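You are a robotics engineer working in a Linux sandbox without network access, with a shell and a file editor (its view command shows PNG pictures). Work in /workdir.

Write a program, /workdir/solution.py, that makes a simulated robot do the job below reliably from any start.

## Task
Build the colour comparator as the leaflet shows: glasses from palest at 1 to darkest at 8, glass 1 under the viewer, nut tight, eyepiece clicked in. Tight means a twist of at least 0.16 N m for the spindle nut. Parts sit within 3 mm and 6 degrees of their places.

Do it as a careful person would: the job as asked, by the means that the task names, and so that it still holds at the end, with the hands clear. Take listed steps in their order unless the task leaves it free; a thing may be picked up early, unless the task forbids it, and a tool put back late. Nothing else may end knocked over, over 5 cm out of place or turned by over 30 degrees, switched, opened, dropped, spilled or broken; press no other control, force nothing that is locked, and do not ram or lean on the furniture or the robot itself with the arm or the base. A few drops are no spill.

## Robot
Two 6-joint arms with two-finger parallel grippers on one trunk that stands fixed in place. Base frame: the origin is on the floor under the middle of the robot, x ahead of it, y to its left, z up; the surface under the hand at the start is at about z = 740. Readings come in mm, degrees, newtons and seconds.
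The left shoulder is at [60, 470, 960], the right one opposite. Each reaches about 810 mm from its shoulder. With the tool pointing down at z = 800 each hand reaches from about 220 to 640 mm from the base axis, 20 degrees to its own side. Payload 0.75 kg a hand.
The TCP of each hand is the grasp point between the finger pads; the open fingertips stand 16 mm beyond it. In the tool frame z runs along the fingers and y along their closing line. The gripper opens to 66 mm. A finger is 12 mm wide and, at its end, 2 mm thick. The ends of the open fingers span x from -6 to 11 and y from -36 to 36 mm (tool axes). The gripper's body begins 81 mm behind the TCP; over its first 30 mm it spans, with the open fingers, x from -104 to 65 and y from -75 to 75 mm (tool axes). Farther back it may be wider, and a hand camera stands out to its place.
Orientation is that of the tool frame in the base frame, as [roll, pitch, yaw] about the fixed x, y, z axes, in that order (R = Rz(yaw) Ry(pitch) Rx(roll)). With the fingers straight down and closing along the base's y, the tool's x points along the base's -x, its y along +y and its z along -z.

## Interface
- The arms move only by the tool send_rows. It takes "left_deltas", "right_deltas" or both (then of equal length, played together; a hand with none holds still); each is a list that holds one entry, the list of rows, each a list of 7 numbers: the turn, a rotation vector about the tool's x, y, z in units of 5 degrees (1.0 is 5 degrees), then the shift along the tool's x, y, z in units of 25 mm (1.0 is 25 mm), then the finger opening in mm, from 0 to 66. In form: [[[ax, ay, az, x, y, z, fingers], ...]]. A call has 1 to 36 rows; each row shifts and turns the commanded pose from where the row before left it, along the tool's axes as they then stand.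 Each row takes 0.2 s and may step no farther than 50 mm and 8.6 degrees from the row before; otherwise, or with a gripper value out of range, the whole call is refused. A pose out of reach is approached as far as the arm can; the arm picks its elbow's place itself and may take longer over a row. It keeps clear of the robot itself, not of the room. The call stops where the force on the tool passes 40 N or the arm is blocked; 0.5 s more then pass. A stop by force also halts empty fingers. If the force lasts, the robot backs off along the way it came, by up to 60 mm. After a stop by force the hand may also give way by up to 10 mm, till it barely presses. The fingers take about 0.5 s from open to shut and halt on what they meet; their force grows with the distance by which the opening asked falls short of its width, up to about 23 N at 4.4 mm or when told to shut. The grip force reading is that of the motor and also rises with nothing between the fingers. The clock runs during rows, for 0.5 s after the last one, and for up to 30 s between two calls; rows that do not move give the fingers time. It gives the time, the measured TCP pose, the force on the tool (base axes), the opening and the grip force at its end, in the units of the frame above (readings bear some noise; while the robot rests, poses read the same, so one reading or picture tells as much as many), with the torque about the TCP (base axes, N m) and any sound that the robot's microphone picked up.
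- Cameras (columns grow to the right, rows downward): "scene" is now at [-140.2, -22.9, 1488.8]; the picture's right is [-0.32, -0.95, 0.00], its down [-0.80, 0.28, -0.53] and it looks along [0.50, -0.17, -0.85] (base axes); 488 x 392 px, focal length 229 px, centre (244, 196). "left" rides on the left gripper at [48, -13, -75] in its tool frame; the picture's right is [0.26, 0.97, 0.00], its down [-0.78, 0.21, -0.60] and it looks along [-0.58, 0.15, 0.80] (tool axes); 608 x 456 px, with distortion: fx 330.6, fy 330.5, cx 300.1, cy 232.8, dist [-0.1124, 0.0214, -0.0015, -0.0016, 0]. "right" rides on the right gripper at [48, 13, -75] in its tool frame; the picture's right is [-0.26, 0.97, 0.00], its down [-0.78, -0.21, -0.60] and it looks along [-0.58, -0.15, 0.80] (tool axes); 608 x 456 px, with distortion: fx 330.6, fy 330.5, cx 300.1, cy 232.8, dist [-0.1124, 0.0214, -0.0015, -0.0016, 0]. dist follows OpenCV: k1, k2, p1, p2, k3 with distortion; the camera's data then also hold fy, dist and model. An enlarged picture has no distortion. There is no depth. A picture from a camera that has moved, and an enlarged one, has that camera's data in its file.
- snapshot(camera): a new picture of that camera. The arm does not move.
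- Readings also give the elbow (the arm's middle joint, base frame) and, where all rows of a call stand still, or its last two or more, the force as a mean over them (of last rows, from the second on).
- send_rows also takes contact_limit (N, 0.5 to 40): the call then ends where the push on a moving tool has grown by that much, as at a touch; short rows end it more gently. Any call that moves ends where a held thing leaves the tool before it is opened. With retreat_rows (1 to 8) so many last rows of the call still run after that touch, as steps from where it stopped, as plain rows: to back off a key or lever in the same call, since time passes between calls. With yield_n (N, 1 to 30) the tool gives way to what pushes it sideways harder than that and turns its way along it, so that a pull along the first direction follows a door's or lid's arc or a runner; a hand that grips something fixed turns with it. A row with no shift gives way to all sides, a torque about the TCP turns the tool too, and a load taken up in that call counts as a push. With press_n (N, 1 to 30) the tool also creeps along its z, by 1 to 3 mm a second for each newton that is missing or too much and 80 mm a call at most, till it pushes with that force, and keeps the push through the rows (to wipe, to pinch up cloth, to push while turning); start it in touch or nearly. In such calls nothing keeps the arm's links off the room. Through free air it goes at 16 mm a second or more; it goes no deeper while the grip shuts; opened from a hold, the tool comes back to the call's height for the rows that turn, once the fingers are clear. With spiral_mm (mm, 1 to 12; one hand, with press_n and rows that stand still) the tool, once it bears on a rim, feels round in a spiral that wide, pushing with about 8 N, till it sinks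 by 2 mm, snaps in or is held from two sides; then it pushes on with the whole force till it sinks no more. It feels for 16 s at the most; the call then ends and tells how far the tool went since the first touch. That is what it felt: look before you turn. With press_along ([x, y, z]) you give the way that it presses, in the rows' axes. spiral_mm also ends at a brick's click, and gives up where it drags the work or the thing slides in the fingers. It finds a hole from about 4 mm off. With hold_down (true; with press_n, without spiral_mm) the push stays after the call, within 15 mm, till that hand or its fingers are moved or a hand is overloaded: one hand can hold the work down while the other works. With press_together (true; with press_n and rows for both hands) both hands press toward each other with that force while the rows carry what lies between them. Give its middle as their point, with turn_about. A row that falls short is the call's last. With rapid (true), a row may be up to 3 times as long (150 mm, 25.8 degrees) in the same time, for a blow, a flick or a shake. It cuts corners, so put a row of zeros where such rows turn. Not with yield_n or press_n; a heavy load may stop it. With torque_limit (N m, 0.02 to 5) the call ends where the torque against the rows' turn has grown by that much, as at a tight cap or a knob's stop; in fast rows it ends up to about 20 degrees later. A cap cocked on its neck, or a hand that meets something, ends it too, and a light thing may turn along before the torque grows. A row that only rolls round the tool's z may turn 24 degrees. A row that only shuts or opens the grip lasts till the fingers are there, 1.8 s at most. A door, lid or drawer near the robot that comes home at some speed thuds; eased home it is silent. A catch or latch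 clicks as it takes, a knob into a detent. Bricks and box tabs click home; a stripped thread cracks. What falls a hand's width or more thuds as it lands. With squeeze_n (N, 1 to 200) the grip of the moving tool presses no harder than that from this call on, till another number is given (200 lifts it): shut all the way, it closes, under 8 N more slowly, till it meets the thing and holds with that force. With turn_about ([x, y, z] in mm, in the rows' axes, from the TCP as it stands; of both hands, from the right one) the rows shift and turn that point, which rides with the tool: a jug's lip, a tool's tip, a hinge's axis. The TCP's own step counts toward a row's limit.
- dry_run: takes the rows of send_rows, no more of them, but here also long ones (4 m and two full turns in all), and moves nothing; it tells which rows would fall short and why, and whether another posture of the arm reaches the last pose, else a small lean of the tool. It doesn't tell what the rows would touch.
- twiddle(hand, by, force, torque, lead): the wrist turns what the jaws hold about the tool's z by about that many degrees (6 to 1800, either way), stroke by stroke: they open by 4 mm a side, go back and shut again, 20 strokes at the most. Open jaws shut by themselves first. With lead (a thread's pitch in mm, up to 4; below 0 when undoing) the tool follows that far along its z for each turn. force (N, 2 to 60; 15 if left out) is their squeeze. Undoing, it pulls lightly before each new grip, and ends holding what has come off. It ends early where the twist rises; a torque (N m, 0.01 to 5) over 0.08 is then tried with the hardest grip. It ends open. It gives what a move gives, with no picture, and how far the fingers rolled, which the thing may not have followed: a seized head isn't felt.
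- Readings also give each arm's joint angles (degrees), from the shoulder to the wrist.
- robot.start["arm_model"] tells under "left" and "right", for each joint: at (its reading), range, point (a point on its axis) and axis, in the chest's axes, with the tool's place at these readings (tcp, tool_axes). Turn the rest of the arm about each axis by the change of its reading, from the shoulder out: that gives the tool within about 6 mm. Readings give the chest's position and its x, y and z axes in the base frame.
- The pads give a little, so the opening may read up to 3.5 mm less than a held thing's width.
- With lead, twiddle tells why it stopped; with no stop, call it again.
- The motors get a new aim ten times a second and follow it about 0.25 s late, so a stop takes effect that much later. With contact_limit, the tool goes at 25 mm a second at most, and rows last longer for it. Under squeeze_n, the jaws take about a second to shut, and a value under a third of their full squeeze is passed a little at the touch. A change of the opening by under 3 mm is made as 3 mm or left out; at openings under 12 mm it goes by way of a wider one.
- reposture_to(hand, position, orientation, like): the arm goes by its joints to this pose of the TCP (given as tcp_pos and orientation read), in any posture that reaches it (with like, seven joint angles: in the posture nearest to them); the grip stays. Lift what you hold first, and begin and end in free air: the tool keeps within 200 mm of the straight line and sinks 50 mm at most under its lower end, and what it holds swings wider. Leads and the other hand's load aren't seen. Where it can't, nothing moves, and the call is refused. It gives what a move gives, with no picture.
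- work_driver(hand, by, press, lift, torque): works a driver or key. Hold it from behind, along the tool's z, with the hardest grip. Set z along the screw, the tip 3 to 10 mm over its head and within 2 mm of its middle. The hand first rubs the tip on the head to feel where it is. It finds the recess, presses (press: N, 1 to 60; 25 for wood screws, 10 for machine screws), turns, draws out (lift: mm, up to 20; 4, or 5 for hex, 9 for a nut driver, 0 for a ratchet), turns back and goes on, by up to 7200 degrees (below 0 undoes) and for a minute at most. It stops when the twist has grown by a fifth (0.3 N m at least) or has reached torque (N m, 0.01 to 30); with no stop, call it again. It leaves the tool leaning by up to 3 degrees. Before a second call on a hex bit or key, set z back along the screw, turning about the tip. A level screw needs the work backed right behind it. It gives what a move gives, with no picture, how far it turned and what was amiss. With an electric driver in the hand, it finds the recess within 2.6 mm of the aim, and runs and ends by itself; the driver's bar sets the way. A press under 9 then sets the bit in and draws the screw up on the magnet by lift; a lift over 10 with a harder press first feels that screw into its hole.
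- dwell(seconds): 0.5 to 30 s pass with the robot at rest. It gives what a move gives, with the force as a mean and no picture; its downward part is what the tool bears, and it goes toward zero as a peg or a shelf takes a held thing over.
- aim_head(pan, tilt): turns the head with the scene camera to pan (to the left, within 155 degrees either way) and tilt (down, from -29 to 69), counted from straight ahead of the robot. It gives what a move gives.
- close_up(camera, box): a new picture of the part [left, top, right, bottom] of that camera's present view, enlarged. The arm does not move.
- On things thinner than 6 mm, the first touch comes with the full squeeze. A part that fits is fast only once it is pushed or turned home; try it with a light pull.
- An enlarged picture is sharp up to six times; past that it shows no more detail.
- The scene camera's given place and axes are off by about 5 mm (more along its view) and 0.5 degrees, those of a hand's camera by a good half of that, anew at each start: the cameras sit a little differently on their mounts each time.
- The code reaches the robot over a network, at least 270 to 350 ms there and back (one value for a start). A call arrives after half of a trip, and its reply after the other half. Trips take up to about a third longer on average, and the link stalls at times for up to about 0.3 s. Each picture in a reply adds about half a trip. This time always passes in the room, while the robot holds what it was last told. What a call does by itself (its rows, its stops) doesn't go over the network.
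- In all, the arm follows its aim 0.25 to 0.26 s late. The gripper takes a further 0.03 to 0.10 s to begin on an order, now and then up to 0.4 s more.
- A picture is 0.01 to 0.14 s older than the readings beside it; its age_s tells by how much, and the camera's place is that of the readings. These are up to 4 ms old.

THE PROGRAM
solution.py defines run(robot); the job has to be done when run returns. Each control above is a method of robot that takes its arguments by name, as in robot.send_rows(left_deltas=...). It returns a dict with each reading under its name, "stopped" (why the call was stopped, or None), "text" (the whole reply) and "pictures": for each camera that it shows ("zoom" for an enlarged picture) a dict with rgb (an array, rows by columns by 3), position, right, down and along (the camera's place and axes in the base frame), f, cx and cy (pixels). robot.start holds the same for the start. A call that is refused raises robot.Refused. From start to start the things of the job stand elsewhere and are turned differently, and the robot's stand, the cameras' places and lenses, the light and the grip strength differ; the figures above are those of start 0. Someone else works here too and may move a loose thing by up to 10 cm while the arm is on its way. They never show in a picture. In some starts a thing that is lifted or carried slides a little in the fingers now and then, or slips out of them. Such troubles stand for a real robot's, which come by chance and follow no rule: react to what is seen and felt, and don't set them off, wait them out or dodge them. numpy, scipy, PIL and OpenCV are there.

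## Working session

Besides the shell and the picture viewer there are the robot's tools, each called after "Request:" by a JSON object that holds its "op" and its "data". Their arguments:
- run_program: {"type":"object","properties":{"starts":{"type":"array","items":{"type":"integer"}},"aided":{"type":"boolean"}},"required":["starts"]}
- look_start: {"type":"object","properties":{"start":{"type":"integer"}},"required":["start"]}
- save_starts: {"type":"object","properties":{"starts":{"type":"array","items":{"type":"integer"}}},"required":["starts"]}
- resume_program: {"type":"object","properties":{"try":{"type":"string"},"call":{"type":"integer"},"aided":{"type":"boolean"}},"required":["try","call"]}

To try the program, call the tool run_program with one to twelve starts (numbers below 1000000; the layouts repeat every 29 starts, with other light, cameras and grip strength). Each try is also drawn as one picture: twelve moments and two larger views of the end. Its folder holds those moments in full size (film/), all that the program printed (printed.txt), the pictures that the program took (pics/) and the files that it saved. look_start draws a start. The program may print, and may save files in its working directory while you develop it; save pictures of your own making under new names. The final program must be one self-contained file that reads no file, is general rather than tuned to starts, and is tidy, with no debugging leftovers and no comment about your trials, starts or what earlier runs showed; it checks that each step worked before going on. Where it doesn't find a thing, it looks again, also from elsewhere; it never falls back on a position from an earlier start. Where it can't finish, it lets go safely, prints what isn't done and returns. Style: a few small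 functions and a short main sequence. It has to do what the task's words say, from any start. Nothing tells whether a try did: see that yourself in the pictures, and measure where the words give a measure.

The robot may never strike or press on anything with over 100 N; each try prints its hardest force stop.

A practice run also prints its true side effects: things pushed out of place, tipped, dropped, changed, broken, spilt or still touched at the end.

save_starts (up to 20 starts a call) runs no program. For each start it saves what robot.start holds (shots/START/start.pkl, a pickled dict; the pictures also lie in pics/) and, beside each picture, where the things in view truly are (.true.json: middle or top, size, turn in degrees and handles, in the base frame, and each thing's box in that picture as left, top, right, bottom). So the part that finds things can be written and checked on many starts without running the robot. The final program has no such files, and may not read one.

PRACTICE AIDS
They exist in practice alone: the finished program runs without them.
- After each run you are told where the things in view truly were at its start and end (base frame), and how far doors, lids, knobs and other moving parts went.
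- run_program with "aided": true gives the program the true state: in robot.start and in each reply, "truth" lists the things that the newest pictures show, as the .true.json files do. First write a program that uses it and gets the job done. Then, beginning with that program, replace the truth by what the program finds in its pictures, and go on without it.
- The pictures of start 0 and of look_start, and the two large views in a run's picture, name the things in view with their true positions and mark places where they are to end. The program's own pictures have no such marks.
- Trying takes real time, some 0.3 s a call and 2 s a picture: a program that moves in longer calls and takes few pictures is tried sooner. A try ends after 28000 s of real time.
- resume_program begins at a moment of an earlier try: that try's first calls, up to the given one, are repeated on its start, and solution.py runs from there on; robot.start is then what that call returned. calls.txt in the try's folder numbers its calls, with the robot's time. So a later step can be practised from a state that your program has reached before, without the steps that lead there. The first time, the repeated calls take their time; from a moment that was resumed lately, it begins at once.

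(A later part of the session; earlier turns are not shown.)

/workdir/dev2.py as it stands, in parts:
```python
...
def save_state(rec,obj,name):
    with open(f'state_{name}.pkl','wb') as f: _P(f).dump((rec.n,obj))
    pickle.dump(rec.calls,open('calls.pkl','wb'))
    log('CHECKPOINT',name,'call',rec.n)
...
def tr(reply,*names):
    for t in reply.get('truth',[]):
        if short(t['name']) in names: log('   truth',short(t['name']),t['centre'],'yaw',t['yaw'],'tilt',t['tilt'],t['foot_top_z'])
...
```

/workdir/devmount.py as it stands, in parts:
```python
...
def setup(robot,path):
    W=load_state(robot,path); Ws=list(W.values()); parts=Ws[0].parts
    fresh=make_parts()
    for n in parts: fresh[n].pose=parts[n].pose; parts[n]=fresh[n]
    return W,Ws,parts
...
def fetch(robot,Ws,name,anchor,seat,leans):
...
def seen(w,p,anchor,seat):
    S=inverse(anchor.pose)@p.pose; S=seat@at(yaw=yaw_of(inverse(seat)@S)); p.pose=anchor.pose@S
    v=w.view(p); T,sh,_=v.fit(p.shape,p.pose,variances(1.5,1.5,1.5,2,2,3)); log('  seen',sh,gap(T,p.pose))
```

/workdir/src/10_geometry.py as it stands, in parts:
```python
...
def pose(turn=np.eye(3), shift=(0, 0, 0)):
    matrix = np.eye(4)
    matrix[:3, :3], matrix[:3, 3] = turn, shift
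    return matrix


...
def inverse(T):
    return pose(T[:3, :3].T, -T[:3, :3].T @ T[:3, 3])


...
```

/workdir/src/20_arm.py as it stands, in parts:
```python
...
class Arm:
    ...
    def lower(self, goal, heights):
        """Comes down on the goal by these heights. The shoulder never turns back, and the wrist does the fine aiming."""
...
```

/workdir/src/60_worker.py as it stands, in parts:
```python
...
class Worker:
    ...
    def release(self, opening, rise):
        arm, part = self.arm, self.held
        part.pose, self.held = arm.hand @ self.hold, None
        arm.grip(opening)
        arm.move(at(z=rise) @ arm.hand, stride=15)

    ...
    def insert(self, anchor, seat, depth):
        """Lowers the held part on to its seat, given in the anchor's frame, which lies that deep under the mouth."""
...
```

Request:
{"op": "resume_program", "data": {"try": "runs/027_start0", "call": 191, "aided": true}}

```text
start 0: the program ran to its end; ended at 449 s after 25 calls; force stops 0; side effects: none; picture: runs/028_start0/film.png
truly, at the start (base frame, mm): comparator base middle [475.0, -150.0, 792.0], turned -91.0 degrees; daylight filter middle [561.0, -309.0, 746.0], turned -147.0 degrees; colour wheel middle [576.0, 189.0, 750.0], turned -11.0 degrees; white glass standard middle [420.0, 84.0, 747.0], turned -101.0 degrees; cream glass standard middle [395.0, 131.0, 747.0], turned 144.0 degrees; yellow glass standard middle [347.0, 207.0, 747.0], turned 98.0 degrees; gold glass standard middle [548.0, 89.0, 747.0], turned -7.0 degrees; orange glass standard middle [311.0, 265.0, 747.0], turned -155.0 degrees; red glass standard middle [423.0, 31.0, 747.0], turned 32.0 degrees; brown glass standard middle [340.0, -21.0, 747.0], turned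 -164.0 degrees; black glass standard middle [413.0, 264.0, 747.0], turned -106.0 degrees; wheel cover middle [515.0, -495.0, 748.0], turned 86.0 degrees; sample cell middle [319.0, -115.0, 777.0], turned 134.0 degrees; light shield middle [533.0, -390.0, 775.0], turned 163.0 degrees; prism viewer middle [358.0, -400.0, 753.0], turned 91.0 degrees; spindle nut middle [350.0, -236.0, 748.0], turned -151.0 degrees
truly, at the end (base frame, mm): comparator base middle [475.0, -150.0, 792.0], turned -91.0 degrees; colour wheel middle [476.0, -111.0, 795.0], turned -92.0 degrees; yellow glass standard middle [347.0, 207.0, 747.0], turned 98.0 degrees; orange glass standard middle [311.0, 265.0, 747.0], turned -155.0 degrees; brown glass standard middle [340.0, -21.0, 747.0], turned -164.0 degrees; black glass standard middle [413.0, 264.0, 747.0], turned -106.0 degrees; wheel cover middle [475.0, -110.0, 812.0], turned 105.0 degrees; sample cell middle [319.0, -115.0, 777.0], turned 134.0 degrees; light shield middle [533.0, -390.0, 775.0], turned 163.0 degrees; prism viewer middle [358.0, -400.0, 753.0], turned 91.0 degrees; spindle nut middle [475.0, -110.0, 828.0], turned -24.0 degrees; eyepiece middle [398.0, -523.0, 754.0], turned -110.0 degrees; colour comparator leaflet middle [814.0, -110.0, 873.0], turned -87.0 degrees
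```

```bash
cd /workdir && cat runs/028_start0/out.txt | cut -c1-250
```

```text
   [192] send_rows STOPPED: stopped in row 25 (right hand): the torque grew by the amount asked; the commanded pose is now the measured one
  roll 140.0 stopped in row 25 (right hand): the torque grew by the amount asked; the commanded pose is now the measured one None 45.8 F [6.2 5.1 2. ] M [-0.17, 0.27, -0.12] [ -0.59  -0.66 -14.78] 26.7 14.1 [('wheel', -92.0), ('cover', 105.0), ('nut'
 joints allow a turn about the tool's z of: [130.0, -220.0]
chest position: [-0.1, 0.1, 959.9]
chest axes: [[1.0, 0.0, 0.0], [0.0, 1.0, 0.0], [0.0, 0.0, 1.0]]
head pan, tilt: [-18.9, 58.2]
stopped in row 25 (right hand): the torque grew by the amount asked; the commanded pose is now the measured one
  roll 47.3 None None 45.8 F [9.8 8.4 3.5] M [-0.21, 0.34, 0.12] [ -0.59  -0.66 -14.78] 26.7 14.1 [('wheel', -92.0), ('cover', 105.0), ('nut', -14.0)]
  roll 48.8 None None 47.1 F [11.4 10.   3.9] M [-0.18, 0.26, 0.2] [ -0.35  -0.62 -14.97] 26.7 12.9 [('wheel', -92.0), ('cover', 105.0), ('nut', -14.0)]
  roll 50.3 None None 48.5 F [0.4 0.3 0.6] M [-0.27, 0.17, 0.24] [ -0.72  -0.65 -14.81] 26.7 13.7 [('wheel', -92.0), ('cover', 105.0), ('nut', -14.0)]
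  roll 51.8 None None 50.4 F [-6.  -5.1  1. ] M [0.27, -0.2, 0.19] [ -0.73  -0.66 -14.75] 26.7 13.4 [('wheel', -92.0), ('cover', 105.0), ('nut', -15.0)]
  roll 53.3 None None 51.2 F [ 1.3  0.6 -0.3] M [-0.03, -0.08, 0.27] [ -0.87  -0.65 -14.78] 26.7 14.2 [('wheel', -92.0), ('cover', 105.0), ('nut', -16.0)]
  roll 54.8 None None 52.9 F [11.4  8.8  5.2] M [-0.13, 0.27, 0.22] [ -0.77  -0.55 -15.08] 26.9 13.8 [('wheel', -92.0), ('cover', 105.0), ('nut', -16.0)]
  roll 52.9 None None 52.6 F [ 0.  -1.1  0.5] M [0.06, -0.2, -0.03] [ -0.91  -0.53 -15.  ] 26.9 13.7 [('wheel', -92.0), ('cover', 105.0), ('nut', -16.0)]
  roll 54.4 None None 52.6 F [11.3  7.7  4.1] M [-0.24, 0.33, 0.26] [ -0.87  -0.53 -15.08] 26.7 22.0 [('wheel', -92.0), ('cover', 105.0), ('nut', -16.0)]
  roll 55.9 None None 54.3 F [-6.5 -5.4  0.4] M [0.15, -0.26, 0.21] [ -0.93  -0.56 -14.95] 26.7 22.1 [('wheel', -92.0), ('cover', 105.0), ('nut', -18.0)]
  roll 57.4 None None 55.4 F [-3.4 -3.2 -0.8] M [-0.07, -0.17, 0.33] [ -0.97  -0.51 -14.99] 26.7 22.4 [('wheel', -92.0), ('cover', 105.0), ('nut', -19.0)]
  roll 58.9 None None 56.9 F [-8.8 -7.4 -0.2] M [0.16, -0.21, 0.31] [ -1.03  -0.55 -14.96] 26.7 22.3 [('wheel', -92.0), ('cover', 105.0), ('nut', -20.0)]
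  roll 60.4 None None 58.3 F [6.8 5.5 2.6] M [-0.2, 0.34, 0.34] [ -0.96  -0.42 -15.09] 26.7 22.4 [('wheel', -92.0), ('cover', 105.0), ('nut', -21.0)]
  roll 61.9 None None 59.9 F [-7.2 -7.  -0.4] M [0.05, -0.18, 0.28] [ -0.99  -0.32 -15.04] 26.7 23.0 [('wheel', -92.0), ('cover', 105.0), ('nut', -22.0)]
  roll 63.4 None None 61.2 F [7.4 5.8 2.4] M [-0.17, 0.05, 0.33] [ -1.2   -0.2  -15.12] 26.7 22.9 [('wheel', -92.0), ('cover', 105.0), ('nut', -23.0)]
  roll 64.9 None None 62.6 F [6.5 5.3 3.6] M [-0.17, 0.26, 0.25] [ -1.37  -0.11 -15.09] 26.9 23.4 [('wheel', -92.0), ('cover', 105.0), ('nut', -23.0)]
  roll 66.4 None None 64.4 F [-8.  -5.5  0. ] M [0.32, -0.2, 0.28] [ -1.88  -0.22 -15.2 ] 26.9 23.2 [('wheel', -92.0), ('cover', 105.0), ('nut', -24.0)]
  roll 67.9 None None 65.9 F [9.7 9.  4.2] M [-0.2, 0.15, 0.35] [ -2.04  -0.02 -15.28] 26.9 23.3 [('wheel', -92.0), ('cover', 105.0), ('nut', -24.0)]
  roll 69.4 None None 67.3 F [10.7  9.4  4.9] M [-0.19, 0.16, 0.35] [ -2.25   0.1  -15.39] 26.9 22.9 [('wheel', -92.0), ('cover', 105.0), ('nut', -24.0)]
  roll 70.9 None None 69.2 F [9.8 9.5 5. ] M [-0.2, 0.2, 0.31] [ -2.75   0.81 -15.09] 26.9 23.5 [('wheel', -92.0), ('cover', 105.0), ('nut', -24.0)]
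5
right_joint angles: [40.2, 48.1, 0.0, 57.2, 2.1, 76.4, 69.2]
right_elbow: [260.9, -300.1, 1115.8]
right joints allow a turn about the tool's z of: [100.0, -240.0]
chest position: [-0.2, 0.1, 959.9]
chest axes: [[1.0, 0.0, 0.0002], [0.0, 1.0, 0.0], [-0.0002, 0.0, 1.0]]
head pan, tilt: [-18.9, 58.2]
  roll 69.2 None None 69.2 F [-1.7  0.9  2. ] M [0.13, -0.26, -0.1] [ -3.09   1.01 -15.12] 26.7 22.3 [('wheel', -92.0), ('cover', 105.0), ('nut', -24.0)]
   truth wheel [476.0, -111.0, 795.0] yaw -92.0 tilt 0 [785.0, 804.0]
   truth cover [475.0, -110.0, 812.0] yaw 105.0 tilt 0 [804.0, 820.0]
   truth nut [475.0, -110.0, 828.0] yaw -24.0 tilt 0 [820.0, 835.0]
CHECKPOINT tight call 216
```

```bash
cd /workdir
cat > solution.py <<'EOF'
import sys; sys.path.insert(0,'/workdir')
from devmount import *
@dev
def run(robot):
    W,Ws,parts=setup(robot,'/workdir/runs/028_start0/state_tight.pkl'); base,wheel=parts['base'],parts['wheel']
    parts['nut'].pose=base.pose@at(-40,0,80)
    p=parts['cell']; seat=at(52,0,24)
    w,S=fetch(robot,Ws,'cell',base,seat,(0,12,-12,-24,24)); w.insert(base,S,10); tr(robot.last,'cell'); w.arm.lower(base.pose@S@inverse(w.hold),[-4,-7]); tr(robot.last,'cell'); w.release(41,35); tr(robot.last,'cell'); seen(w,p,base,seat)
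    save_state(robot,W,'cell')
    p=parts['shield']; seat=at(52,0,34)
    w,S=fetch(robot,Ws,'shield',base,seat,(0,12,-12,-24,24)); w.insert(base,S,65); tr(robot.last,'shield','cell'); w.release(50,35); tr(robot.last,'shield','cell'); seen(w,p,base,seat)
    save_state(robot,W,'shield')
    p=parts['viewer']; seat=at(42.5,0,95)
    w,S=fetch(robot,Ws,'viewer',base,seat,(0,12,-12,-24,24)); w.insert(base,S,9); tr(robot.last,'viewer','shield'); w.release(62,35); tr(robot.last,'viewer','shield'); seen(w,p,base,seat)
    save_state(robot,W,'viewer')
    p=parts['eyepiece']; seat=at(-6.5,0,15.4); v=parts['viewer']
    w,S=fetch(robot,Ws,'eyepiece',v,seat,(0,12,-12,-24,24,-36,-48)); w.insert(v,S,10.6); tr(robot.last,'eyepiece','viewer')
    save_state(robot,W,'eye')
EOF
```

```text
(no output)
```

Request:
{"op": "resume_program", "data": {"try": "runs/028_start0", "call": 216, "aided": true}}

```text
start 0: the program did not end by itself; ended at 24435 s after 11350 calls; force stops 0; side effects: none; picture: runs/029_start0/film.png
truly, at the start (base frame, mm): comparator base middle [475.0, -150.0, 792.0], turned -91.0 degrees; daylight filter middle [561.0, -309.0, 746.0], turned -147.0 degrees; colour wheel middle [576.0, 189.0, 750.0], turned -11.0 degrees; white glass standard middle [420.0, 84.0, 747.0], turned -101.0 degrees; cream glass standard middle [395.0, 131.0, 747.0], turned 144.0 degrees; yellow glass standard middle [347.0, 207.0, 747.0], turned 98.0 degrees; gold glass standard middle [548.0, 89.0, 747.0], turned -7.0 degrees; orange glass standard middle [311.0, 265.0, 747.0], turned -155.0 degrees; red glass standard middle [423.0, 31.0, 747.0], turned 32.0 degrees; brown glass standard middle [340.0, -21.0, 747.0], turned -164.0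 degrees; black glass standard middle [413.0, 264.0, 747.0], turned -106.0 degrees; wheel cover middle [515.0, -495.0, 748.0], turned 86.0 degrees; sample cell middle [319.0, -115.0, 777.0], turned 134.0 degrees; light shield middle [533.0, -390.0, 775.0], turned 163.0 degrees; prism viewer middle [358.0, -400.0, 753.0], turned 91.0 degrees; spindle nut middle [350.0, -236.0, 748.0], turned -151.0 degrees
truly, at the end (base frame, mm): comparator base middle [475.0, -150.0, 792.0], turned -91.0 degrees; colour wheel middle [476.0, -111.0, 795.0], turned -92.0 degrees; white glass standard middle [420.0, 84.0, 747.0], turned -101.0 degrees; yellow glass standard middle [347.0, 207.0, 747.0], turned 98.0 degrees; orange glass standard middle [311.0, 265.0, 747.0], turned -155.0 degrees; red glass standard middle [423.0, 31.0, 747.0], turned 32.0 degrees; brown glass standard middle [340.0, -21.0, 747.0], turned -164.0 degrees; black glass standard middle [413.0, 264.0, 747.0], turned -106.0 degrees; wheel cover middle [475.0, -110.0, 812.0], turned 105.0 degrees; sample cell middle [319.0, -115.0, 777.0], turned 134.0 degrees; light shield middle [533.0, -390.0, 775.0], turned 163.0 degrees; prism viewer middle [358.0, -400.0, 753.0], turned 91.0 degrees; spindle nut middle [475.0, -110.0, 828.0], turned -24.0 degrees; eyepiece middle [398.0, -523.0, 754.0], turned -110.0 degrees
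```

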